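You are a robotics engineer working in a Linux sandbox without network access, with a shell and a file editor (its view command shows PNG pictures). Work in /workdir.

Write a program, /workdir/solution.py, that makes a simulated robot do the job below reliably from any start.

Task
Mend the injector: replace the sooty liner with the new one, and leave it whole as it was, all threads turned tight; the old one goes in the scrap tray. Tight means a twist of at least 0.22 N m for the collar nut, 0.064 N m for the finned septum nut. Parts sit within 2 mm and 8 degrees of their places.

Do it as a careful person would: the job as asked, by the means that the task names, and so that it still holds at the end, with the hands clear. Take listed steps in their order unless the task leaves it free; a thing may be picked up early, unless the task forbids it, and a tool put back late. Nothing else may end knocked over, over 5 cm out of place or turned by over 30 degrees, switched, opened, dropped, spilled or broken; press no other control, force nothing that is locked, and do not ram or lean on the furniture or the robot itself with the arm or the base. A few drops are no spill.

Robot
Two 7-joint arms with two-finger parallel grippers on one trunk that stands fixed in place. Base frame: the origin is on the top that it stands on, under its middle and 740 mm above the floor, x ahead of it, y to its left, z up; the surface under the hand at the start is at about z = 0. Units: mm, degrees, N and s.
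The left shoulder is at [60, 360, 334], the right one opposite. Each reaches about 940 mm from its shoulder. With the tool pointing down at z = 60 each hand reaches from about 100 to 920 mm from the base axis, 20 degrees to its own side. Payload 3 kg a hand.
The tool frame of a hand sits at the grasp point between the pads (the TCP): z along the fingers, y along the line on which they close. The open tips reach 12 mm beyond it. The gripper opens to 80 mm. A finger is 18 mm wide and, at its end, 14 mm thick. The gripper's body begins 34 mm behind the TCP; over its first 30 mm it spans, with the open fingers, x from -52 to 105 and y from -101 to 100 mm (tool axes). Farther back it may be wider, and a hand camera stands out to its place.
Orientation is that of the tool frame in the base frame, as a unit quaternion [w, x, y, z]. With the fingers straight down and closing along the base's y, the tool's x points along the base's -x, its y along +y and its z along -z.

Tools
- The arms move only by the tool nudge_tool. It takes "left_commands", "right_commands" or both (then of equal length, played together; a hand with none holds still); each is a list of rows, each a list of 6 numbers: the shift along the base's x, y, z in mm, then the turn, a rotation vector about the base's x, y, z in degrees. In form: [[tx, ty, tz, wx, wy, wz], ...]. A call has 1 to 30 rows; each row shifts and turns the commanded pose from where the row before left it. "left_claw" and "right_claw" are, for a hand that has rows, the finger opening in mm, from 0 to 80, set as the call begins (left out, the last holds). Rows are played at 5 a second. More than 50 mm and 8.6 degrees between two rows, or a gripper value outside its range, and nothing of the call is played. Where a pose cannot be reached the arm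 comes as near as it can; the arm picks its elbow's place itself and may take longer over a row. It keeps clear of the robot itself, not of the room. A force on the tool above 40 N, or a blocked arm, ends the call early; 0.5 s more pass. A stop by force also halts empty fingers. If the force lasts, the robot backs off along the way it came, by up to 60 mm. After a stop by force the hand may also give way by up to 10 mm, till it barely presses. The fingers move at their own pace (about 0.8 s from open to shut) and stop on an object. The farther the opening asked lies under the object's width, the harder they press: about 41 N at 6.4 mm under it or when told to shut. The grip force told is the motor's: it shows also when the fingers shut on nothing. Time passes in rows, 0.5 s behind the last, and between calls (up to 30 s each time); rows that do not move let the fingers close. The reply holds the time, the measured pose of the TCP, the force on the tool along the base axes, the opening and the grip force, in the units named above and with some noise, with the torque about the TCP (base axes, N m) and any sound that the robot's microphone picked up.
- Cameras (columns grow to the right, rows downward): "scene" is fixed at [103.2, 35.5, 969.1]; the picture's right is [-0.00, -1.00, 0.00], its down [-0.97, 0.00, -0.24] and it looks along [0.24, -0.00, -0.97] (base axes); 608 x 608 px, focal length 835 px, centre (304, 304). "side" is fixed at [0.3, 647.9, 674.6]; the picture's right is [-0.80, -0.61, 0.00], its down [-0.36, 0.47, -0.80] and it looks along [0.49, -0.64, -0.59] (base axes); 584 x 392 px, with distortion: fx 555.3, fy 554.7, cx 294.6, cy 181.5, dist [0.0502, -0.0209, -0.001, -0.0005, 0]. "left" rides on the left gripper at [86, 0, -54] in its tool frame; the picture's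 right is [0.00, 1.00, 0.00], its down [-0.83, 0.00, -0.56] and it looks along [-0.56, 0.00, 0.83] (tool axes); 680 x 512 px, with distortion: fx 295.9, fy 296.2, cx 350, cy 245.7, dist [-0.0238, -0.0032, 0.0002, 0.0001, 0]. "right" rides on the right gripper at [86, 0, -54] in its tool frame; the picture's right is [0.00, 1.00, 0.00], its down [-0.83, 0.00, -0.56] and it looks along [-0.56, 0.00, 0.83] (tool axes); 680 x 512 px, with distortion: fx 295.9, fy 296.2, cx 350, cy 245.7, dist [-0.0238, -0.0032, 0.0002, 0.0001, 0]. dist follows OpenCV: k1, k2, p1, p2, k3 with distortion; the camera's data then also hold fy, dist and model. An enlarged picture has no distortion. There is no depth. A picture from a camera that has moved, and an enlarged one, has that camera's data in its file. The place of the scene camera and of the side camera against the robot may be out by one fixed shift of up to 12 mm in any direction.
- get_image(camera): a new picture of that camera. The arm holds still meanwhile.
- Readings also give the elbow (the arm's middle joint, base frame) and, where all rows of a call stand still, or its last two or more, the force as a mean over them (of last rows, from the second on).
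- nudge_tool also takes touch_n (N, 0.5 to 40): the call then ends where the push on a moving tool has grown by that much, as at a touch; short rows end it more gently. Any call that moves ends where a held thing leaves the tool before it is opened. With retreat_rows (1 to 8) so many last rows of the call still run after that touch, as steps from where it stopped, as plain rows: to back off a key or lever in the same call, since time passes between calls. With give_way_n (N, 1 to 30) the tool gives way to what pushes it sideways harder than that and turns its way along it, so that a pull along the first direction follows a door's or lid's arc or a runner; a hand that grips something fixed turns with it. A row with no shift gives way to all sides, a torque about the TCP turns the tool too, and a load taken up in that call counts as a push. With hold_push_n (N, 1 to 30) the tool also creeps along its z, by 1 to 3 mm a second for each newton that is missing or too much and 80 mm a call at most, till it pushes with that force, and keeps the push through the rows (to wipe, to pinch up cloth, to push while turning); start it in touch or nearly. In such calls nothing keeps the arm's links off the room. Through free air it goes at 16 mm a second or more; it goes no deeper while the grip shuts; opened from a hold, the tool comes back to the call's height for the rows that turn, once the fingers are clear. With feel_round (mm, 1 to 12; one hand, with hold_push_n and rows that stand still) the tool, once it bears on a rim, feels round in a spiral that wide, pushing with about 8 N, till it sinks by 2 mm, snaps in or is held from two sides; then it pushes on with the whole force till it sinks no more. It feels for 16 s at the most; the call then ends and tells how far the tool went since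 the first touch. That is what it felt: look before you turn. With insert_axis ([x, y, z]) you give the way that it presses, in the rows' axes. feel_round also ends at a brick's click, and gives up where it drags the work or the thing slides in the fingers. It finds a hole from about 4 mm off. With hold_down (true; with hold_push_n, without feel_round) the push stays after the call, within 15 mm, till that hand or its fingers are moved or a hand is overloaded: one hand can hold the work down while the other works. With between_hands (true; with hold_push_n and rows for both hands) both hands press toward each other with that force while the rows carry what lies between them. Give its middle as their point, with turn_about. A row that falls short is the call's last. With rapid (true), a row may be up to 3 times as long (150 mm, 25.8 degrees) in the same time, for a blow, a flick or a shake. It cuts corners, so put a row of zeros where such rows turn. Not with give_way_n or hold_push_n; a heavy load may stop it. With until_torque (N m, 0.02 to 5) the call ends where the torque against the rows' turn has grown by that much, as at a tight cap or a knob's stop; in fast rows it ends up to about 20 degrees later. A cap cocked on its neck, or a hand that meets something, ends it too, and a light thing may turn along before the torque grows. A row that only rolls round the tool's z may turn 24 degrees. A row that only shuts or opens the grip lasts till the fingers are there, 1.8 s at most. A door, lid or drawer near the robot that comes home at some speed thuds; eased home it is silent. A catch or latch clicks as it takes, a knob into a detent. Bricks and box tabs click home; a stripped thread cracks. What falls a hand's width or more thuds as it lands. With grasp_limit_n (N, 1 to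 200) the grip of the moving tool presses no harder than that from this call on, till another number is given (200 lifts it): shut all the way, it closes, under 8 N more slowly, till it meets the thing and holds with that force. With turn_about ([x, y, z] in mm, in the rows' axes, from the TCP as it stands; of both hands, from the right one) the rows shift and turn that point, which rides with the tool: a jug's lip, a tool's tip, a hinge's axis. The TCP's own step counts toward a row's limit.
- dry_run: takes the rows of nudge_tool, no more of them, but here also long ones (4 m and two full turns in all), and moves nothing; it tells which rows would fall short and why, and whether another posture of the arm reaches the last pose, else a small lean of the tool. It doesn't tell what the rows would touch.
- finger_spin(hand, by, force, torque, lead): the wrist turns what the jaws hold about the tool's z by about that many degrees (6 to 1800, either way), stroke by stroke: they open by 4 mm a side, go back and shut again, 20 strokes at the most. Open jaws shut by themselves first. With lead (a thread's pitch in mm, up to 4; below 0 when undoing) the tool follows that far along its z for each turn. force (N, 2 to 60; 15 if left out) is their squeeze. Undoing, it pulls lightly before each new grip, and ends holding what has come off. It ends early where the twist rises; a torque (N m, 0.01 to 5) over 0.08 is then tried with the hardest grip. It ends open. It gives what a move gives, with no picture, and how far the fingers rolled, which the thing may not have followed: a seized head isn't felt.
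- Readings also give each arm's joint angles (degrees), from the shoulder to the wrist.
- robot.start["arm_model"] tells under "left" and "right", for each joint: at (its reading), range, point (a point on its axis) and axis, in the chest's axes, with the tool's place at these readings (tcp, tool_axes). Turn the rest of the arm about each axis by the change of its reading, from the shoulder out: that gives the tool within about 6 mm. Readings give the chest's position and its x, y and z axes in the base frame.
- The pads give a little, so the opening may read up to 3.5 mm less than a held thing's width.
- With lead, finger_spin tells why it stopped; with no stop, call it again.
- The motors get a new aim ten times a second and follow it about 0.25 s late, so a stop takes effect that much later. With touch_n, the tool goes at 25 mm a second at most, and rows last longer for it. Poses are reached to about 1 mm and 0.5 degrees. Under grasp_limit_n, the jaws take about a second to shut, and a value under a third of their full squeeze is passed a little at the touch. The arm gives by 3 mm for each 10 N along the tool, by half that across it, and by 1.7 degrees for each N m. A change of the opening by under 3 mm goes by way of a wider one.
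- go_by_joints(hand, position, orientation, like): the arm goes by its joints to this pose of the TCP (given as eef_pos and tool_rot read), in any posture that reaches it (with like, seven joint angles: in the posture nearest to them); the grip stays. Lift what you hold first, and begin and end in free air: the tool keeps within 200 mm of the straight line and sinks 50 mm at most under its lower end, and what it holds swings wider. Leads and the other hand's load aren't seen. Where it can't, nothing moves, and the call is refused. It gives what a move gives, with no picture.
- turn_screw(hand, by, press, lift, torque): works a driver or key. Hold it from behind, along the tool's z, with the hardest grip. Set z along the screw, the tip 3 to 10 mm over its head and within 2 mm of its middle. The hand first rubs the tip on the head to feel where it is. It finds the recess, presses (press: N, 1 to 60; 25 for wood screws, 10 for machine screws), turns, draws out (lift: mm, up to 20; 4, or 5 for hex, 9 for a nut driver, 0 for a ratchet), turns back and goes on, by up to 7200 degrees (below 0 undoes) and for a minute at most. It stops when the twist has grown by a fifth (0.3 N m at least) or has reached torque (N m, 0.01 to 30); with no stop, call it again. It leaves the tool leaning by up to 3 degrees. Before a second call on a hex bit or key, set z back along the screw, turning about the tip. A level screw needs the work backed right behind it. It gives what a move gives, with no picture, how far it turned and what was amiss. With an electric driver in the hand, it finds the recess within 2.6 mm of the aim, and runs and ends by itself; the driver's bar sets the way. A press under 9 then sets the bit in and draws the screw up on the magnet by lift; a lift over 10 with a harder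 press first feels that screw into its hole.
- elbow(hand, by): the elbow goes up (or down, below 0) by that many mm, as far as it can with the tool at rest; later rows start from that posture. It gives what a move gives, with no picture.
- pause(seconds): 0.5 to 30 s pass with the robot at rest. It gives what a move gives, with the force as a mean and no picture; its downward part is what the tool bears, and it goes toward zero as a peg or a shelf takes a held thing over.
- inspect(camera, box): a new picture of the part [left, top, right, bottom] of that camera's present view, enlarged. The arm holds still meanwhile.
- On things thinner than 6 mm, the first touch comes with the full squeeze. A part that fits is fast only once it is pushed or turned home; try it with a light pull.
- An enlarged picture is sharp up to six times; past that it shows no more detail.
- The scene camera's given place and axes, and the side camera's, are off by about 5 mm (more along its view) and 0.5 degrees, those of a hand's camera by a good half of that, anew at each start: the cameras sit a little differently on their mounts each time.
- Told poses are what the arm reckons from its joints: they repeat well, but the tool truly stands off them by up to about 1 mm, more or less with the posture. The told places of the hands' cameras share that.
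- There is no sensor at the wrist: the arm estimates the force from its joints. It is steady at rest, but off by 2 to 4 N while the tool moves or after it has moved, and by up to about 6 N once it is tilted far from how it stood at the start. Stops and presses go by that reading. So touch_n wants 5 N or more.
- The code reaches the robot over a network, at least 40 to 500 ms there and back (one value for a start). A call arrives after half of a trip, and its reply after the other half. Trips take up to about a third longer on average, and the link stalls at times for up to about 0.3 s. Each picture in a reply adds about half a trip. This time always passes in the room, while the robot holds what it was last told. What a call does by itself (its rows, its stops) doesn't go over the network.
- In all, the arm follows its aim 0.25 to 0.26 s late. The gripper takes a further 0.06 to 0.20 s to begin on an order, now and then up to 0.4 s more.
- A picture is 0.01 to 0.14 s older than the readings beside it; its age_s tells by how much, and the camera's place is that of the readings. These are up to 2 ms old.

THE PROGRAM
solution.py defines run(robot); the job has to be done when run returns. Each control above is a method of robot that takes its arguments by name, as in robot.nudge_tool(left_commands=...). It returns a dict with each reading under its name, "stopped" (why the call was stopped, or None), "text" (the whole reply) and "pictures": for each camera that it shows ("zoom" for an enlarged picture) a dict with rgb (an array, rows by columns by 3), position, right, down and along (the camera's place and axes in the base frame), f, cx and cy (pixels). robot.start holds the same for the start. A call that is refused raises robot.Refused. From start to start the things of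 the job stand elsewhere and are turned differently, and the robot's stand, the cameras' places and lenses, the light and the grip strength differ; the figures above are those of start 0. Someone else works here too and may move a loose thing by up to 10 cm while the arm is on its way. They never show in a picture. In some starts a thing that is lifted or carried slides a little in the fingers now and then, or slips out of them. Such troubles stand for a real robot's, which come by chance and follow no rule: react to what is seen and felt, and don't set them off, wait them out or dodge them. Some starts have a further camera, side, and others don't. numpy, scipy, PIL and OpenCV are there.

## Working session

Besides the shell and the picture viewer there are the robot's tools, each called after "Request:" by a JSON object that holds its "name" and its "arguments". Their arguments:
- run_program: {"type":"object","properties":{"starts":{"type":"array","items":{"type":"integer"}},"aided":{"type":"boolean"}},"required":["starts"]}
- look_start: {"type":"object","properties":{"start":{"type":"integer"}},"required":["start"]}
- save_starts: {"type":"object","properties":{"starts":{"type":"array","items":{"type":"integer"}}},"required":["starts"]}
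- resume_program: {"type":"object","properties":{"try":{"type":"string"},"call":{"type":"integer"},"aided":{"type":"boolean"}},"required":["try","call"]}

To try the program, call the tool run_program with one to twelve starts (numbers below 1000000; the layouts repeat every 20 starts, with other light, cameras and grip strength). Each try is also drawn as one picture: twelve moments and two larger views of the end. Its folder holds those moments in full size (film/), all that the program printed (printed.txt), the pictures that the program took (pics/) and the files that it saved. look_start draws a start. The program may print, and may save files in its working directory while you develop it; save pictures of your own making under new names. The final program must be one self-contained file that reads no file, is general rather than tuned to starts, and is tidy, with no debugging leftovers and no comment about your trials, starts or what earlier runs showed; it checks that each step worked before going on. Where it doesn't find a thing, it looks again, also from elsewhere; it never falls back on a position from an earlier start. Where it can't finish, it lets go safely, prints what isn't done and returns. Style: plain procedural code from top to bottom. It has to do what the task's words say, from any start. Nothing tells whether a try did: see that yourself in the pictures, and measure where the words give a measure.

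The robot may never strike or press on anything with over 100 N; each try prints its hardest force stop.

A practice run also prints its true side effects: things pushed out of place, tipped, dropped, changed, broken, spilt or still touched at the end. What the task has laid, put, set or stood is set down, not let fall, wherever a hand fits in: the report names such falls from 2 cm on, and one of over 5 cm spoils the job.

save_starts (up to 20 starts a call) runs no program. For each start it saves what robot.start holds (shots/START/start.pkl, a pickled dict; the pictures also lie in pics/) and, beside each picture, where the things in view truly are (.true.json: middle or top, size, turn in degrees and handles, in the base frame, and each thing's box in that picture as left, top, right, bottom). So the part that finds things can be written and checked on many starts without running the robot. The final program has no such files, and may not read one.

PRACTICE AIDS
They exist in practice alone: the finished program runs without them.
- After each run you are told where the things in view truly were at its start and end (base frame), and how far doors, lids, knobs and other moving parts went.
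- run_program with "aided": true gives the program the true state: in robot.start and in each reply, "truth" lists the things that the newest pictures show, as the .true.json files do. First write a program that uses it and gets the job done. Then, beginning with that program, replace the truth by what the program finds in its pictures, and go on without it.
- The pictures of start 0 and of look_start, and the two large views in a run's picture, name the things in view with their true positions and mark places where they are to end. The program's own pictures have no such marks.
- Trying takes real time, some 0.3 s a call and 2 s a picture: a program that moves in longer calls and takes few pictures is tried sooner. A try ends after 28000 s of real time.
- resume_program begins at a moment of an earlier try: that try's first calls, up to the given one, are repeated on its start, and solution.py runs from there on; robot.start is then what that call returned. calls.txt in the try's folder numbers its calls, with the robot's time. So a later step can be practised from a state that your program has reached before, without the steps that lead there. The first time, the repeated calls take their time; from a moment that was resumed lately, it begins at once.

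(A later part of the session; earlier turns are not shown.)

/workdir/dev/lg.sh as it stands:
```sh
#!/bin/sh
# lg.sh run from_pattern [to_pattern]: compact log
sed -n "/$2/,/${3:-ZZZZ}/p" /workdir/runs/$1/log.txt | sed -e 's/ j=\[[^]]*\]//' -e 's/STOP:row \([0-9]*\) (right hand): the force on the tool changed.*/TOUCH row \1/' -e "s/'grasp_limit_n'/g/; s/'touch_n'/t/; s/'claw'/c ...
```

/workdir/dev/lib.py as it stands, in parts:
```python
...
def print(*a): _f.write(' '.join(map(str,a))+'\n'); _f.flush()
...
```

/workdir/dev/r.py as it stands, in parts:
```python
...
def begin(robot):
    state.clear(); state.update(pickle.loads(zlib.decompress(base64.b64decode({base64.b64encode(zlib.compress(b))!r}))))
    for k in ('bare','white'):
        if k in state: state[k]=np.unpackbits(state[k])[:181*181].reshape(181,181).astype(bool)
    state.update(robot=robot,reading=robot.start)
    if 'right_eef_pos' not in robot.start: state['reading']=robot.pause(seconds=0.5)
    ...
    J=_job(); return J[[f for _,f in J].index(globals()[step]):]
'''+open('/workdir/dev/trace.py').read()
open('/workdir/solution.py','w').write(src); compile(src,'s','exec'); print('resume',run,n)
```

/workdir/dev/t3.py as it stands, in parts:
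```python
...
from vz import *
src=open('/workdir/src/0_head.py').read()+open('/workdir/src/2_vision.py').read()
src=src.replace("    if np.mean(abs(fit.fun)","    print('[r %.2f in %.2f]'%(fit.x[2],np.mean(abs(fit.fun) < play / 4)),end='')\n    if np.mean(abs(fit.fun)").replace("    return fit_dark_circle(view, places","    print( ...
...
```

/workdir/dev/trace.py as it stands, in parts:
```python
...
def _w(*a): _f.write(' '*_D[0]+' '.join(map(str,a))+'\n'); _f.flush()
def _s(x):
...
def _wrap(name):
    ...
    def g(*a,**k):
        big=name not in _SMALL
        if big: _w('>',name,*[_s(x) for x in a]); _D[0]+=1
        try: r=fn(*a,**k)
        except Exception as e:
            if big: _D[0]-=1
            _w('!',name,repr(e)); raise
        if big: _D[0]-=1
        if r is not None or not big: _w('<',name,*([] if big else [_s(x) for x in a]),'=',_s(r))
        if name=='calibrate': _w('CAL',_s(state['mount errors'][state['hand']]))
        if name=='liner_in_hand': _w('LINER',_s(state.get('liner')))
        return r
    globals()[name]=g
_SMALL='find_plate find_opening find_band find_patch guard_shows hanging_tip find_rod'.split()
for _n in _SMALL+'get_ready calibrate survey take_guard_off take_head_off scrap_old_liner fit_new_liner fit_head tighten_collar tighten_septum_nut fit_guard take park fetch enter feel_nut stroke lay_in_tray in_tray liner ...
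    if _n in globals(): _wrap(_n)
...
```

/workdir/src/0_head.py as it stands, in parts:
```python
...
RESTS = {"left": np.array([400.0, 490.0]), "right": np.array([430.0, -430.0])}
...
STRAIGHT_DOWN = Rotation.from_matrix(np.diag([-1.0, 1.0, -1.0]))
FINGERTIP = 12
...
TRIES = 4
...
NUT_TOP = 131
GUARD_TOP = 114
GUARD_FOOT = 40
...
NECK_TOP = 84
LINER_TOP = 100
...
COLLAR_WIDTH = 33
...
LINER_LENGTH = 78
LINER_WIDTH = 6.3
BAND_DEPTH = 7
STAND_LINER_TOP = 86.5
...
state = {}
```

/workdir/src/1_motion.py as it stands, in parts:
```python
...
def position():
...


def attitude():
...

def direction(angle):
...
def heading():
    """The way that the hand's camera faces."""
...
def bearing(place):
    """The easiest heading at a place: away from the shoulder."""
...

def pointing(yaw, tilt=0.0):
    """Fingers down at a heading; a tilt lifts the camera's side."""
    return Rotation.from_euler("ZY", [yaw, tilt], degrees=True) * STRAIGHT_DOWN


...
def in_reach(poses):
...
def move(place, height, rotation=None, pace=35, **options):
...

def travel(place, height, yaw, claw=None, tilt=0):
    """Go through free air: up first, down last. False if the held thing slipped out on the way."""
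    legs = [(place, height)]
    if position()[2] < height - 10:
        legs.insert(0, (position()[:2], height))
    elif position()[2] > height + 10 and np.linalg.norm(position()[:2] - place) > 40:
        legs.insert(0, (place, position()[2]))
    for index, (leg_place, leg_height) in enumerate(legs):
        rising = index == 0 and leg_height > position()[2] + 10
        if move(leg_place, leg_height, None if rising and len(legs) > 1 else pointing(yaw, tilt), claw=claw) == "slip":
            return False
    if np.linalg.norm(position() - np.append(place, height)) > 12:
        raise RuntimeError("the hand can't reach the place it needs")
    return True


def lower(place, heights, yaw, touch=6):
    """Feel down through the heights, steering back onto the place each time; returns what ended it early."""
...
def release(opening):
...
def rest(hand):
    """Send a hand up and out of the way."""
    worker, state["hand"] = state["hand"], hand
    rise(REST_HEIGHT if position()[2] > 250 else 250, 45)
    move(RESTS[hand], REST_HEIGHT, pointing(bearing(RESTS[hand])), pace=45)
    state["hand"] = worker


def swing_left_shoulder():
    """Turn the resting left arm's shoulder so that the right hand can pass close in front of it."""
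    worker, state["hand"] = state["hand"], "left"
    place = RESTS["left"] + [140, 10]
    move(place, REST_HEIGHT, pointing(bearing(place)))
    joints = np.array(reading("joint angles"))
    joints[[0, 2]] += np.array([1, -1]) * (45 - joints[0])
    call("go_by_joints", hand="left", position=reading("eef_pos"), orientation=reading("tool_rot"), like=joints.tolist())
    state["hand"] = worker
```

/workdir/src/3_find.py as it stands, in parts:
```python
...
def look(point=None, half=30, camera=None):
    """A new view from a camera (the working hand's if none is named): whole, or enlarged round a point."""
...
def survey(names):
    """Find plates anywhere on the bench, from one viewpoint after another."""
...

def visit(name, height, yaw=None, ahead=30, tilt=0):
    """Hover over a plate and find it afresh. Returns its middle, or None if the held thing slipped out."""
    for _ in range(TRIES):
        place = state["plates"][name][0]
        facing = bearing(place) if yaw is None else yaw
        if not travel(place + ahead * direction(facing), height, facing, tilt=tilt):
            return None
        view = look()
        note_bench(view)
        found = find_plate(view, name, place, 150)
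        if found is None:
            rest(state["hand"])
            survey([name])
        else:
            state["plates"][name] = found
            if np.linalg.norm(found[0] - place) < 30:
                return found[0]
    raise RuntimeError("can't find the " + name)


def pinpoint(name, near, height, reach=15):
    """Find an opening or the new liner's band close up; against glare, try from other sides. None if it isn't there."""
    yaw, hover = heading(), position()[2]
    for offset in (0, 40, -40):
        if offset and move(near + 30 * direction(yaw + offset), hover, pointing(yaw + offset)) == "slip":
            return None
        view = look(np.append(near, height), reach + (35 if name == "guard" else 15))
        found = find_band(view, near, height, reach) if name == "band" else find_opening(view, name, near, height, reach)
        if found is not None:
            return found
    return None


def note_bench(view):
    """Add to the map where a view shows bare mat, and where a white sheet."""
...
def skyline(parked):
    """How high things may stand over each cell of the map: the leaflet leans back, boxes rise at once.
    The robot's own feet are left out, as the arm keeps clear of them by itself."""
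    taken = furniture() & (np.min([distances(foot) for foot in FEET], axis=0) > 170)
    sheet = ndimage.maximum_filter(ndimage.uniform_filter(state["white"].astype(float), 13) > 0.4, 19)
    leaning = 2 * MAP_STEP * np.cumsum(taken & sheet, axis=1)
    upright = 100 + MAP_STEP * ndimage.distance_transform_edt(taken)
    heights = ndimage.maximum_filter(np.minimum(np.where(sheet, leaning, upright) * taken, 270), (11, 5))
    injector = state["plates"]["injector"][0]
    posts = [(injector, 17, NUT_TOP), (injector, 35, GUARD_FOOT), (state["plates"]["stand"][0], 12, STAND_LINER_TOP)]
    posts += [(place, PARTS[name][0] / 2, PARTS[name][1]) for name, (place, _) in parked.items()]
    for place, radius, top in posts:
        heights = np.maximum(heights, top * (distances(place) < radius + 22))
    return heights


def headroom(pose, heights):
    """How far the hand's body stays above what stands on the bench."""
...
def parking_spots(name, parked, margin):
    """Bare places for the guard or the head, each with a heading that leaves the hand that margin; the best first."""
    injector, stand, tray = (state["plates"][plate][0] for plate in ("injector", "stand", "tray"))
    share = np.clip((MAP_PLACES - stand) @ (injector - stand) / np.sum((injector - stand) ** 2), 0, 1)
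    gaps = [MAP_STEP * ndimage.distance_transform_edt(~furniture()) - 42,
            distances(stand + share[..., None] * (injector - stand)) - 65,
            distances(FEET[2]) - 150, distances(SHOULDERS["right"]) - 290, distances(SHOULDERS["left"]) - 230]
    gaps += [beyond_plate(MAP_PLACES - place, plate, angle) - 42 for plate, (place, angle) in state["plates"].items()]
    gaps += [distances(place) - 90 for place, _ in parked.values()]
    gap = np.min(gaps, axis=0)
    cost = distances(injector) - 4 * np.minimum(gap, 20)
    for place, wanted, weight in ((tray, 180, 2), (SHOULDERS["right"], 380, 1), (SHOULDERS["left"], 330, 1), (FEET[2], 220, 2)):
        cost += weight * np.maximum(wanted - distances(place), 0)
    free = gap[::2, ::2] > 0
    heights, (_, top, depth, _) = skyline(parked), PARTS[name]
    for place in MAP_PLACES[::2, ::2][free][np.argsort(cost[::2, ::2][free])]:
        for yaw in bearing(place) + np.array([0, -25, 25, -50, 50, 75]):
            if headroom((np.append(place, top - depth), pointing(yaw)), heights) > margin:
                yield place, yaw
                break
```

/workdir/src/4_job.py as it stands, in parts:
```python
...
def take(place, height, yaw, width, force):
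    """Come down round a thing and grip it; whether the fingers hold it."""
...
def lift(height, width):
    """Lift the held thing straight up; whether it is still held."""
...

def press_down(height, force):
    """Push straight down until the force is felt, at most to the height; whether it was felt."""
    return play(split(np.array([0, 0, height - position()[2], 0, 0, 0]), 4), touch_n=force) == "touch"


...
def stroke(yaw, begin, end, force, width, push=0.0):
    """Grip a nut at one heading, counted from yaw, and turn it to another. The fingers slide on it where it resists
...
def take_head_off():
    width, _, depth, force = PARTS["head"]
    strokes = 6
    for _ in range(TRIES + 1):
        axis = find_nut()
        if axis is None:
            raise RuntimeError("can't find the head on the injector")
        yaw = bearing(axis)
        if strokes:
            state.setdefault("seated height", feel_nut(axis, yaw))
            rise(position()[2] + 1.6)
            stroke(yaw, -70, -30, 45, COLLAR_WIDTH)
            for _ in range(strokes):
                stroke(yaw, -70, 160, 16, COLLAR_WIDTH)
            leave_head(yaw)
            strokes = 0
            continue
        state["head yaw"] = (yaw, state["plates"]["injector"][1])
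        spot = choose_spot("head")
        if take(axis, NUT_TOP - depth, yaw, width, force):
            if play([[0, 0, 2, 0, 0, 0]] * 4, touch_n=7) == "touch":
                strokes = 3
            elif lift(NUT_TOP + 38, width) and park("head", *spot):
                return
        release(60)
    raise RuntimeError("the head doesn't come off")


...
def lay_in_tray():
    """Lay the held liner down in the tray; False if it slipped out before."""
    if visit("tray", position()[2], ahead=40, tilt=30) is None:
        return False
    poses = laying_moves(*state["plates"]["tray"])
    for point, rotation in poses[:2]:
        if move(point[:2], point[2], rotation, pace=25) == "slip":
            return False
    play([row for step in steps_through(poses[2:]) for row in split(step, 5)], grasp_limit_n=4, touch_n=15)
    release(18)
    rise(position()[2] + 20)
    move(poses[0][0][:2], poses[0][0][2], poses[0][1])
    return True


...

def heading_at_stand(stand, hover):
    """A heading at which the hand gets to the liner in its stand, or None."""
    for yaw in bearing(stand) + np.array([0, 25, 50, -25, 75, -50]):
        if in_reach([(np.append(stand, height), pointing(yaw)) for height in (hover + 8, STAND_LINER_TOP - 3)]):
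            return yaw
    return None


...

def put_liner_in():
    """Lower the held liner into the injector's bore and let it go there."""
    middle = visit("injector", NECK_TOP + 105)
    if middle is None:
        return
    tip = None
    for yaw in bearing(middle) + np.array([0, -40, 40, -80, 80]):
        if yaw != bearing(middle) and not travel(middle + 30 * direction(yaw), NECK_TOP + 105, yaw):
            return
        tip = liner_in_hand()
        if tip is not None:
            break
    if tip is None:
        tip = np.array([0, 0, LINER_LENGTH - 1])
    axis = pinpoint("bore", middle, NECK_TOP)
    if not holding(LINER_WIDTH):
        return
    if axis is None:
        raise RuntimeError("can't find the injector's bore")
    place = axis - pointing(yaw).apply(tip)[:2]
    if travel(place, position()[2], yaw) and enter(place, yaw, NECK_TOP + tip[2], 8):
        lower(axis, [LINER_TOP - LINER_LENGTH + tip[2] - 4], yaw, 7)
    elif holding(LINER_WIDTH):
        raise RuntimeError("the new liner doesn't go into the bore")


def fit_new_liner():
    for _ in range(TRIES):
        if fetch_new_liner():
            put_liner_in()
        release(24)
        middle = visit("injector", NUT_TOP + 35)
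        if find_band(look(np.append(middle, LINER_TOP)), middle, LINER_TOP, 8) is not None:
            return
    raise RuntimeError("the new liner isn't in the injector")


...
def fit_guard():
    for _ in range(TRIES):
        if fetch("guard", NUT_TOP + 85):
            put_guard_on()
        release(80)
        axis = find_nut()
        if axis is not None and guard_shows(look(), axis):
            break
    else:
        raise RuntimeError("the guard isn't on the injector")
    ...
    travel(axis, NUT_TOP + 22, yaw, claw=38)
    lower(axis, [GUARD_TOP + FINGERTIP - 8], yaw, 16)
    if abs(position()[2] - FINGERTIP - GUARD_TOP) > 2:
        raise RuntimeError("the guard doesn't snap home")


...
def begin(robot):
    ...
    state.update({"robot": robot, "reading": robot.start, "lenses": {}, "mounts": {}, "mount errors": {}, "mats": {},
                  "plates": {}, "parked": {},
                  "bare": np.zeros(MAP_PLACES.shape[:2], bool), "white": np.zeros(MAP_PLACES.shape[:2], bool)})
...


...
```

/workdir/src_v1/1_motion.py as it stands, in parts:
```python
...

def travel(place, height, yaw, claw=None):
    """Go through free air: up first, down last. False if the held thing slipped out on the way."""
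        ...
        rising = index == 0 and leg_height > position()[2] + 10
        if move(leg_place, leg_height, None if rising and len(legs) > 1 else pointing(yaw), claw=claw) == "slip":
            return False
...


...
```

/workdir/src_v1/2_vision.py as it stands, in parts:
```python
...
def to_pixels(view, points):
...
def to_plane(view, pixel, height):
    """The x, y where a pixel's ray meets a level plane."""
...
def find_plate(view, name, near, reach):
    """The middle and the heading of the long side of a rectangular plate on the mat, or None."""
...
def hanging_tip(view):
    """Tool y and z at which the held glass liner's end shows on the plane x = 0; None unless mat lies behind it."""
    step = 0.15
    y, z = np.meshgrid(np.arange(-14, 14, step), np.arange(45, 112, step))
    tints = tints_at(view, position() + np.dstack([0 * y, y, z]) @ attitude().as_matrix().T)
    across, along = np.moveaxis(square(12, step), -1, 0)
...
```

```bash
cd /workdir && grep -n "passed its limit" runs/019_start211/log.txt | cut -c1-250; W=200 dev/lg.sh 019_start211 '> take_head_off' '> scrap_old' | grep -v "c: 42"; cat > dev/ty.py <<'E'
import sys; sys.path.insert(0,'/workdir/dev')
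import pickle
for d in sys.argv[1:]:
    L=pickle.load(open('/workdir/runs/'+d+'/log.pkl','rb')); out=[]; last=None
    for e in L:
        T={t['name']:t for t in (e['truth'] or [])}
        if 'collar nut' in T and 'injector base' in T:
            b=T['injector base']['yaw']; g=lambda n:(round((T[n]['yaw']-b+180)%360-180),T[n]['centre'][2]) if n in T else None
            r=(g('collar nut'),g('finned septum nut'))
            if r!=last: out.append((e['n'],)+r)
            last=r
    print(d,out)
E
python3 dev/ty.py $(ls runs | grep 019_)
```

```text
357: #236 t=346.0 r [0.6, -0.2, -35.6, -0.3]{'touch_n': 16} -> p=[195.9, -41.2, 126.7] y=67.0 j=[39, -9, 31, 166, 12, 23, -8] F=[1.1, -1.2, -0.2] Tz=0.04 o=42.6 g=0.1 STOP:row 8 (right hand): the force on the tool passed its limit at 40 N (the readin
> take_head_off
 #39 t=44.7 [0.0,0.0,56.5,0.0] -> p=[339.0,-40.0,190.5] y=-1.0 F=[0.5,0.1,0.6] Tz=-0.03 o=74.6 g=0.0  
 #40 t=47.0 [-131.2,26.6,0.5,67.9] -> p=[208.1,-12.7,191.4] y=67.2 F=[1.1,1.1,-0.3] Tz=0.05 o=74.6 g=0.0  
 #41 pic12 right [0,0,680,512]
 < find_plate view injector [196.0,-41.0] 150 = ([196.0,-42.0],58.00)
 #42 pic13 right [255,130,442,270]
 < find_opening view nut [196.0,-42.0] 131 15 = [196.8,-41.51]
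 > feel_nut [196.8,-41.51] 66.75
  #43 t=48.5 [-11.3,-28.8,-38.4,-0.4]{c: 48} -> p=[197.0,-42.1,153.0] y=66.4 F=[1.0,-0.5,-0.9] Tz=0.0 o=54.6 g=0.2  
  #44 t=50.9 [-0.2,0.6,-40.0,0.3]{t: 6} -> p=[197.0,-40.9,113.5] y=66.9 F=[-0.9,0.2,-1.3] Tz=0.12 o=47.9 g=0.1  
  #45 t=51.9 [-0.2,-0.6,-7.5,-0.1]{t: 6} -> p=[197.2,-41.2,105.8] y=66.9 F=[0.0,-0.4,-0.9] Tz=0.0 o=47.9 g=0.1  
  #46 t=53.3 [-0.4,-0.3,-13.8,-0.1]{t: 6} -> p=[196.2,-40.6,97.2] y=66.5 F=[0.3,-0.3,0.7] Tz=0.05 o=47.9 g=0.1 TOUCH row 3
 < feel_nut = 97.20
 #47 t=54.0 [0.0,0.0,1.6,0.0] -> p=[195.8,-40.5,97.6] y=66.5 F=[0.1,0.1,-0.7] Tz=-0.25 o=47.9 g=0.0  
 > stroke 66.75 -70 -30 45 33
  #48 t=55.4 [0.0,0.0,0.0,-69.7] -> p=[196.6,-40.4,98.5] y=-3.6 F=[1.8,0.0,-0.3] Tz=0.06 o=47.9 g=0.1  
  #49 t=57.4 [0.0,0.0,0.0,0.0]{g: 45,c: 0} -> p=[196.1,-41.9,97.6] y=-3.3 F=[-0.2,-5.1,1.5] Tz=0.08 o=33.2 g=45.1  
  #50 t=58.4 [0.0,0.0,0.0,40.0] -> p=[196.4,-43.1,97.9] y=36.5 F=[0.4,-10.4,6.1] Tz=-0.04 o=33.2 g=45.2  
 > stroke 66.75 -70 160 16 33
  #52 t=60.7 [0.0,0.0,0.0,-40.0] -> p=[195.7,-40.8,98.1] y=-3.7 F=[1.6,0.1,-0.3] Tz=0.06 o=42.2 g=0.0  
  #53 t=62.3 [0.0,0.0,0.0,0.0]{g: 16,c: 0} -> p=[195.7,-42.0,97.7] y=-3.4 F=[-0.1,-4.4,1.9] Tz=0.06 o=32.9 g=13.5  
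  #54 t=64.8 [0.0,0.0,0.0,230.0] -> p=[197.2,-42.1,97.9] y=-133.1 F=[6.0,-5.7,1.9] Tz=0.03 o=32.8 g=12.9  
 > stroke 66.75 -70 160 16 33
  #56 t=68.8 [0.0,0.0,0.0,-230.2] -> p=[196.4,-40.5,98.4] y=-3.7 F=[1.4,-0.4,0.5] Tz=0.25 o=41.8 g=0.2  
  #57 t=70.4 [0.0,0.0,0.0,0.0]{g: 16,c: 0} -> p=[196.5,-41.9,98.3] y=-3.3 F=[1.2,-5.2,1.3] Tz=0.08 o=33.6 g=12.9  
  #58 t=73.0 [0.0,0.0,0.0,230.0] -> p=[196.4,-43.1,98.3] y=-133.5 F=[4.9,-4.6,0.0] Tz=0.1 o=32.8 g=13.8  
 > stroke 66.75 -70 160 16 33
  #60 t=76.9 [0.0,0.0,0.0,-229.8] -> p=[195.8,-41.0,98.0] y=-3.7 F=[1.2,-0.3,-0.8] Tz=-0.06 o=41.8 g=0.1  
  #61 t=78.5 [0.0,0.0,0.0,0.0]{g: 16,c: 0} -> p=[195.7,-42.1,97.3] y=-3.1 F=[2.3,-4.2,-0.9] Tz=0.04 o=33.7 g=13.2  
  #62 t=81.0 [0.0,0.0,0.0,230.0] -> p=[196.3,-43.0,97.9] y=-133.1 F=[1.9,-9.2,2.3] Tz=-0.01 o=32.8 g=13.4  
 > stroke 66.75 -70 160 16 33
  #64 t=85.2 [0.0,0.0,0.0,-230.2] -> p=[196.6,-40.8,98.8] y=-3.6 F=[0.0,-0.2,0.1] Tz=0.08 o=41.8 g=0.0  
  #65 t=86.7 [0.0,0.0,0.0,0.0]{g: 16,c: 0} -> p=[196.4,-42.2,97.8] y=-3.4 F=[0.6,-5.1,1.0] Tz=0.12 o=33.6 g=13.3  
  #66 t=89.3 [0.0,0.0,0.0,230.0] -> p=[196.4,-43.2,98.4] y=-133.1 F=[1.2,-11.0,4.8] Tz=0.03 o=32.8 g=13.8  
 > stroke 66.75 -70 160 16 33
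  #68 t=93.5 [0.0,0.0,0.0,-230.2] -> p=[196.2,-40.8,98.0] y=-3.8 F=[2.0,-0.5,-0.4] Tz=-0.01 o=41.8 g=0.1  
  #69 t=94.8 [0.0,0.0,0.0,0.0]{g: 16,c: 0} -> p=[195.7,-42.1,97.2] y=-3.4 F=[2.3,-3.6,-0.1] Tz=0.1 o=33.6 g=13.0  
  #70 t=97.4 [0.0,0.0,0.0,230.0] -> p=[196.6,-42.2,97.5] y=-133.5 F=[2.4,-7.9,0.1] Tz=0.03 o=32.8 g=13.5  
 > stroke 66.75 -70 160 16 33
  #72 t=101.3 [0.0,0.0,0.0,-229.8] -> p=[196.2,-41.1,97.9] y=-3.7 F=[1.8,2.8,-0.1] Tz=0.02 o=41.8 g=0.2  
  #73 t=102.8 [0.0,0.0,0.0,0.0]{g: 16,c: 0} -> p=[196.2,-41.4,97.5] y=-3.2 F=[1.5,-3.0,2.1] Tz=0.0 o=33.7 g=13.0  
  #74 t=105.4 [0.0,0.0,0.0,230.0] -> p=[196.1,-43.0,97.7] y=-132.8 F=[3.1,-7.6,1.9] Tz=0.2 o=32.8 g=12.6  
 #76 t=108.7 [0.0,0.0,0.0,-160.4] -> p=[195.7,-41.0,97.7] y=66.0 F=[1.8,-0.5,0.3] Tz=-0.01 o=41.8 g=0.0  
 #77 t=109.9 [0.0,0.0,58.3,0.0] -> p=[195.5,-40.3,156.5] y=66.5 F=[0.4,-0.2,-0.5] Tz=0.09 o=41.8 g=0.1  
 #78 t=110.6 [0.0,0.0,34.5,0.0] -> p=[196.1,-41.2,190.9] y=66.6 F=[1.4,0.9,-1.4] Tz=0.08 o=41.8 g=0.1  
 #79 t=111.4 [11.7,26.8,0.1,0.3] -> p=[208.2,-13.3,191.0] y=66.5 F=[0.9,-0.8,-0.2] Tz=0.04 o=41.8 g=0.1  
 #80 pic14 right [0,0,680,512]
 < find_plate view injector [196.0,-42.0] 150 = ([196.0,-41.0],58.00)
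 #81 pic15 right [256,134,442,274]
 < find_opening view nut [196.0,-41.0] 131 15 = [196.99,-41.24]
 > choose_spot head
  #82 dry every row is in reach
 < choose_spot = ([350.0,200.0],37.62)
 > take [196.99,-41.24] 126 66.74 30 20
  #83 t=113.2 [-11.2,-27.9,0.0,0.3]{c: 50} -> p=[197.0,-41.2,190.4] y=67.2 F=[1.3,-0.9,0.1] Tz=0.09 o=49.7 g=0.1  
  #84 t=116.1 [-0.0,-0.0,-58.4,-0.4]{t: 6} -> p=[196.5,-41.8,131.7] y=66.6 F=[0.8,0.0,-0.5] Tz=0.04 o=49.7 g=0.0  
  #85 t=116.9 [0.5,0.6,-3.7,0.2]{t: 6} -> p=[197.4,-41.0,128.7] y=66.6 F=[1.3,-0.1,-0.9] Tz=0.14 o=49.7 g=0.0  
  #86 t=117.6 [-0.4,-0.2,-2.7,0.2]{t: 6} -> p=[196.4,-41.7,125.6] y=66.6 F=[1.3,1.0,-1.5] Tz=0.0 o=49.7 g=0.2  
  #87 t=119.6 [0.0,0.0,0.0,0.0]{g: 20,c: 0} -> p=[196.6,-41.7,125.5] y=67.0 F=[1.2,1.3,-1.5] Tz=0.13 o=29.3 g=17.5  
 < take = True
 #88 t=121.0 [0.0,0.0,8.0,0.0]{t: 7} -> p=[197.0,-41.1,133.4] y=67.0 F=[0.0,0.9,-2.3] Tz=-0.08 o=29.3 g=17.7  
 #89 t=122.1 [0.0,0.0,35.6,0.0] -> p=[196.3,-40.9,169.7] y=67.0 F=[0.1,-0.4,-1.3] Tz=0.07 o=29.3 g=17.8  
 > park head [350.0,200.0] 37.62
  #90 t=124.5 [153.7,240.9,0.0,-29.4] -> p=[350.8,199.6,169.5] y=37.3 F=[-0.2,0.2,-1.7] Tz=0.02 o=29.3 g=17.3  
  #91 t=126.0 [-0.8,0.4,-88.5,0.3] -> p=[349.8,200.4,81.1] y=37.9 F=[2.3,1.2,-2.0] Tz=0.15 o=29.3 g=17.8  
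  #92 t=128.5 [0.2,-0.4,-41.1,-0.3]{t: 6} -> p=[349.7,200.4,45.7] y=37.4 F=[2.3,0.2,-0.4] Tz=0.11 o=29.3 g=17.8 TOUCH row 9
  #93 t=129.6 [0.0,0.0,0.0,0.0]{c: 55} -> p=[349.7,200.5,45.6] y=37.5 F=[1.7,0.7,-0.6] Tz=0.05 o=55.3 g=0.1  
  #94 t=130.8 [0.0,0.0,65.4,0.0] -> p=[349.7,200.3,110.9] y=37.5 F=[0.6,-0.6,0.2] Tz=0.0 o=55.3 g=0.1  
 < park = True
> scrap_old_liner
019_start201 [(1, (0, 83.0), (0, 123.0)), (80, (-38, 87.0), (0, 123.0)), (97, (-33, 9.0), (4, 43.0)), (154, (-37, 139.0), (0, 178.0)), (155, (-37, 139.0), (0, 179.0)), (164, (-38, 87.0), (0, 123.0)), (212, (-61, 83.0), (-1, 123.0)), (232, (-60, 83.0), (-1, 123.0))]
019_start204 [(1, (0, 83.0), (0, 123.0)), (80, (-40, 87.0), (0, 123.0)), (97, (-85, 9.0), (-45, 43.0)), (154, (-40, 138.0), (0, 177.0)), (155, (-40, 138.0), (0, 178.0)), (164, (-40, 87.0), (0, 123.0)), (212, (-67, 83.0), (0, 123.0)), (232, (-68, 83.0), (-1, 123.0))]
019_start206 [(7, (0, 83.0), (0, 123.0)), (80, (-20, 87.0), (0, 123.0)), (97, (-55, 9.0), (-35, 43.0)), (155, (-20, 138.0), (0, 177.0)), (165, (-21, 87.0), (1, 123.0)), (213, (-46, 83.0), (0, 123.0))]
019_start210 [(1, (0, 83.0), (0, 123.0)), (80, (-25, 87.0), (0, 123.0)), (97, (-39, 9.0), (-14, 43.0)), (156, (-24, 137.0), (1, 176.0)), (157, (-24, 137.0), (1, 177.0)), (166, (-23, 87.0), (1, 123.0)), (214, (-48, 83.0), (-1, 123.0)), (234, (-47, 83.0), (0, 123.0))]
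019_start211 [(1, (0, 83.0), (0, 123.0)), (80, (35, 87.0), (0, 123.0)), (97, (5, 9.0), (-29, 43.0)), (154, (35, 138.0), (1, 177.0)), (155, (35, 138.0), (1, 178.0)), (164, (34, 87.0), (1, 123.0)), (212, (12, 83.0), (-1, 123.0))]
019_start212 [(1, (0, 83.0), (0, 123.0)), (80, (-30, 87.0), (0, 123.0)), (97, (-77, 9.0), (-46, 43.0)), (154, (-31, 138.0), (0, 177.0)), (164, (-31, 87.0), (0, 123.0)), (212, (-57, 83.0), (0, 123.0))]
019_start213 [(1, (0, 83.0), (0, 123.0)), (80, (-34, 87.0), (0, 123.0)), (97, (-61, 9.0), (-28, 43.0)), (156, (-34, 138.0), (-1, 178.0)), (157, (-34, 138.0), (-1, 177.0)), (166, (-34, 87.0), (-1, 123.0)), (214, (-55, 83.0), (-1, 123.0))]
019_start214 [(1, (0, 83.0), (0, 123.0)), (80, (-34, 87.0), (0, 123.0)), (97, (-44, 9.0), (-9, 43.0)), (156, (-34, 137.0), (0, 177.0)), (166, (-33, 87.0), (0, 123.0)), (214, (-56, 83.0), (0, 123.0))]
019_start215 [(1, (0, 83.0), (0, 123.0)), (80, (-27, 87.0), (0, 123.0)), (97, (-75, 9.0), (-48, 43.0)), (154, (-27, 138.0), (0, 177.0)), (155, (-27, 138.0), (0, 178.0)), (164, (-24, 87.0), (0, 123.0)), (212, (-45, 83.0), (0, 123.0))]
019_start216 [(1, (0, 83.0), (0, 123.0)), (92, (-26, 87.0), (0, 123.0)), (109, (-92, 9.0), (-66, 43.0))]
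019_start217 [(1, (0, 83.0), (0, 123.0)), (80, (-24, 87.0), (0, 123.0)), (97, (-57, 9.0), (-35, 43.0)), (156, (-21, 137.0), (0, 177.0)), (157, (-21, 138.0), (1, 178.0)), (169, (-21, 87.0), (1, 123.0)), (217, (-46, 83.0), (0, 123.0))]
019_start218 [(1, (0, 83.0), (0, 123.0)), (80, (-26, 87.0), (-1, 123.0)), (97, (6, 9.0), (32, 43.0)), (154, (-26, 138.0), (0, 177.0)), (164, (-27, 87.0), (0, 123.0)), (212, (-50, 83.0), (0, 123.0))]
```

```bash
cd /workdir && grep -h "find_plate view stand\|find_band" runs/019_start216/log.txt runs/019_start206/log.txt | cut -c1-200; python3 - <<'E'
def sub(f,a,b,n=1):
    s=open(f).read(); assert s.count(a)>=1,(f,a); open(f,'w').write(s.replace(a,b,n))
H,M,V,F,J=['src/'+x for x in('0_head.py','1_motion.py','2_vision.py','3_find.py','4_job.py')]
s=open(M).read(); s=s[:s.index('\n\ndef swing_left_shoulder')]; open(M,'w').write(s)
sub(M,'''def pointing(yaw, tilt=0.0):
    """Fingers down at a heading; a tilt lifts the camera's side."""
    return Rotation.from_euler("ZY", [yaw, tilt], degrees=True) * STRAIGHT_DOWN
''','''def pointing(yaw, tilt=None):
    """Fingers down at a heading. A tilt lifts the camera's side; if none is named, that of the work in hand holds."""
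    return Rotation.from_euler("ZY", [yaw, state["tilt"] if tilt is None else tilt], degrees=True) * STRAIGHT_DOWN
''')
sub(M,'def travel(place, height, yaw, claw=None, tilt=0):','def travel(place, height, yaw, claw=None):')
sub(M,'else pointing(yaw, tilt), claw=claw)','else pointing(yaw), claw=claw)')
sub(M,'pointing(bearing(RESTS[hand])), pace=45','pointing(bearing(RESTS[hand]), 0), pace=45')
s=open(F).read(); a=s.index('def visit('); b=s.index('def pinpoint')
s=s[:a]+'''def sight(name):
    """Find a plate afresh, from where the hand is or else from farther off; whether it still lay where it was known."""
    place, view = state["plates"][name][0], look()
    note_bench(view)
    found = find_plate(view, name, place, 150)
    if found is None:
        rest(state["hand"])
        survey([name])
        return False
    state["plates"][name] = found
    return np.linalg.norm(found[0] - place) < 25


def visit(name, height, ahead=30):
    """Hover over a plate, wherever it now is. Returns its middle, or None if the held thing slipped out."""
    for _ in range(TRIES):
        place = state["plates"][name][0]
        if not travel(place + ahead * direction(bearing(place)), height, bearing(place)):
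            return None
        if sight(name):
            return state["plates"][name][0]
    raise RuntimeError("can't find the " + name)


'''+s[b:]
s=s.replace('''    posts = [(injector, 17, NUT_TOP), (injector, 35, GUARD_FOOT),''','''    injector_top = (NUT_TOP, LINER_TOP, NECK_TOP)[len(parked)]
    posts = [(injector, 17, injector_top), (injector, 35, GUARD_FOOT),''')
s=s.replace("if headroom((np.append(place, top - depth), pointing(yaw)), heights)","if headroom((np.append(place, top - depth), pointing(yaw, 0)), heights)")
open(F,'w').write(s)
sub(V,'''    """Tool y and z at which the held glass liner's end shows on the plane x = 0; None unless mat lies behind it."""''','''    """How far to the left of and below the hand the held glass liner's end shows; None unless mat lies behind it."""''')
sub(V,'''np.dstack([0 * y, y, z]) @ attitude().as_matrix().T)''','''np.dstack([0 * y, y, z]) @ pointing(heading(), 0).as_matrix().T)''')
sub(J,'''    if visit("tray", position()[2], ahead=40, tilt=30) is None:
        return False
''','''    state["tilt"] = 30
    arrived = visit("tray", position()[2], ahead=40) is not None
    state["tilt"] = 0
    if not arrived:
        return False
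''')
s=open(J).read(); a=s.index('def heading_at_stand'); b=s.index('def put_liner_in')
s=s[:a]+'''def choose_approach(stand, hover):
    """A heading and a tilt at which the hand gets to the liner in its stand; upright where that can be."""
    heights = skyline(state["parked"])
    for tilt in (0, -12, 15, -22, 28):
        for yaw in bearing(stand) + np.array([0, 25, -25, 50, -50, -75]):
            poses = [(np.append(stand + 8 * direction(angle), height), pointing(yaw, tilt))
                     for height in (hover + 8, STAND_LINER_TOP - 3) for angle in (0, 90, 180)]
            if headroom(poses[-1], heights) > 2 and in_reach(poses):
                return yaw, tilt
    raise RuntimeError("the hand can't reach the new liner")


def fetch_new_liner():
    """Draw the new liner out of its stand; whether it is held."""
    hover, injector = STAND_LINER_TOP + 45, state["plates"]["injector"][0]
    for _ in range(TRIES):
        stand = state["plates"]["stand"][0]
        travel(injector + 0.4 * (stand - injector), NUT_TOP + 25, bearing(stand), claw=26)
        yaw, state["tilt"] = choose_approach(stand, hover)
        move(stand, hover, pointing(yaw))
        if sight("stand"):
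            break
    axis = pinpoint("band", state["plates"]["stand"][0], STAND_LINER_TOP, 20)
    if axis is None:
        raise RuntimeError("can't find the new liner in its stand")
    if not (take(axis, STAND_LINER_TOP - 1, yaw, LINER_WIDTH, 16) and lift(hover + 5, LINER_WIDTH)):
        return False
    return move((axis + injector) / 2, NECK_TOP + 105, pointing(bearing(injector)), pace=20) != "slip"


def liner_in_hand():
    """How far behind, to the left of and below the hand the held liner's end hangs; None if that can't be seen."""
    view = look(position() - [0, 0, 35], 48)
    tip = hanging_tip(view)
    red, blue = view["tint"][..., 0], view["tint"][..., 1]
    rows, columns = np.nonzero(ndimage.binary_opening((blue - red > 0.8) & (red < 0), iterations=3))
    middle = abs(columns - to_pixels(view, position())[0]) < 40
    if tip is None or middle.sum() < 200:
        return None
    band = np.append(to_plane(view, np.array([columns[middle].mean(), rows[middle].mean()]), 0), 0)
    eye, band = pointing(heading(), 0).inv().apply([view["position"] - position(), band - position()])
    band_slope, tip_slope = (band[2] - eye[2]) / (eye[0] - band[0]), (tip[1] - eye[2]) / eye[0]
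    depth = eye[2] + band_slope * (eye[0] - np.pi / 8 * LINER_WIDTH) + LINER_LENGTH - BAND_DEPTH
    return np.array([(tip[1] - depth) / tip_slope, tip[0], depth])


'''+s[b:]
s=s.replace("place = axis - pointing(yaw).apply(tip)[:2]","place = axis - pointing(yaw, 0).apply(tip)[:2]")
s=s.replace('''        release(24)
        middle = visit("injector", NUT_TOP + 35)''','''        release(24)
        state["tilt"] = 0
        middle = visit("injector", NUT_TOP + 35)''')
s=s.replace('''"plates": {}, "parked": {},''','''"plates": {}, "parked": {}, "tilt": 0,''')
s=s.replace("stroke(yaw, -70, 160, 16, COLLAR_WIDTH)","stroke(yaw, -72, 166, 16, COLLAR_WIDTH)")
s=s.replace('''    lower(axis, [GUARD_TOP + FINGERTIP - 8], yaw, 16)
''','''    lower(axis, [GUARD_TOP + FINGERTIP + 3], yaw)
    press_down(GUARD_TOP + FINGERTIP - 8, 16, pace=1.5)
''')
s=s.replace('''def press_down(height, force):''','''def press_down(height, force, pace=4):''').replace("0, 0, 0]), 4), touch_n=force)","0, 0, 0]), pace), touch_n=force)")
open(J,'w').write(s)
s=open('dev/trace.py').read(); s=s.replace("        if name=='liner_in_hand': _w('LINER',_s(state.get('liner')))\n","").replace("choose_spot seat_keys","choose_spot choose_approach seat_keys"); open('dev/trace.py','w').write(s)
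s=open('dev/r.py').read(); s=s.replace("    state.update(robot=robot,reading=robot.start)","    state.update(robot=robot,reading=robot.start); state.setdefault('tilt',0)"); open('dev/r.py','w').write(s)
E
grep -n "> fit_new_liner" -B3 runs/019_start216/log.txt | cut -c1-150;  grep -n "> fit_guard" -B2 runs/019_start201/log.txt | cut -c1-150; python3 dev/r.py 019_start216 126 fit_new_liner
```

```text
  < find_plate view stand [300.0, 0.0] 450 = ([140.0, 231.0],77.00)
  < find_plate view stand [300.0, 0.0] 450 = ([200.0, 232.0],89.00)
  < find_plate view stand [189.57, 240.78] 150 = ([188.57, 238.78],90.00)
  < find_band view [188.57, 238.78] 86.50 20 = [197.47, 238.59]
 < find_band view [249.0, 70.0] 100 8 = [247.82, 67.71]
  < find_band view [248.0, 70.0] 100 15 = [247.48, 67.89]
187-  #126 pic22 right [0, 0, 680, 512]
188-  < find_rod view [126.35, -109.75] 50 7 = (0.24,[125.35, -105.75],90.00)
189- < in_tray = True
190:> fit_new_liner
315- #209 t=320.7 r [0.0, 0.0, 0.0, 9.9] -> p=[239.9, 42.7, 125.8] y=65.9 j=[30, 6, 35, 148, -8, 27, 6] F=[0.7, 0.2, -0.3] Tz=-0.01 o=41.8 g=0.2  
316- #210 t=321.7 r [0.0, 0.0, 30.2, 0.0] -> p=[239.8, 42.2, 156.5] y=65.8 j=[30, 0, 36, 148, 0, 32, 0] F=[0.8, -0.9, -0.1] Tz=-0.14 o=41.8 g=0.0  
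317:> fit_guard
resume 019_start216 126
```

Request:
{"name": "resume_program", "arguments": {"try": "019_start216", "call": 126, "aided": true}}

```text
start 216: the program ran to its end; ended at 412 s after 176 calls; force stops 0; side effects: none; picture: runs/020_start216/film.png
truly, at the start (base frame, mm): injector base middle [181.0, 70.0, 42.0], turned -95.0 degrees; liner middle [148.0, 222.0, 47.0], turned -103.0 degrees; collar nut middle [181.0, 70.0, 83.0], turned -95.0 degrees; finned septum nut middle [181.0, 70.0, 123.0], turned -95.0 degrees; heat guard middle [181.0, 70.0, 77.0], turned -95.0 degrees; scrap tray top [127.0, -110.0, 4.0], turned -88.0 degrees; green wipes box middle [430.0, 435.0, 40.0], turned -82.0 degrees; injector leaflet middle [405.0, 26.0, 133.0], turned -94.0 degrees; purple glove carton middle [430.0, -335.0, 35.0], turned -96.0 degrees
truly, at the end (base frame, mm): injector base middle [180.0, 70.0, 42.0], turned -95.0 degrees; liner middle [180.0, 70.0, 61.0], turned -32.0 degrees; collar nut middle [180.0, 70.0, 83.0], turned -145.0 degrees; finned septum nut middle [179.0, 70.0, 123.0], turned -97.0 degrees; heat guard middle [180.0, 70.0, 77.0], turned -100.0 degrees; sooty liner middle [127.0, -107.0, 8.0], turned -9.0 degrees; scrap tray top [127.0, -113.0, 4.0], turned -88.0 degrees; injector leaflet middle [405.0, 26.0, 133.0], turned -94.0 degrees; new liner stand middle [139.0, 224.0, 21.0], turned -103.0 degrees; scrap tray middle [127.0, -113.0, 11.0], turned -88.0 degrees; green wipes box middle [430.0, 435.0, 40.0], turned -82.0 degrees
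The injector is mended.
```

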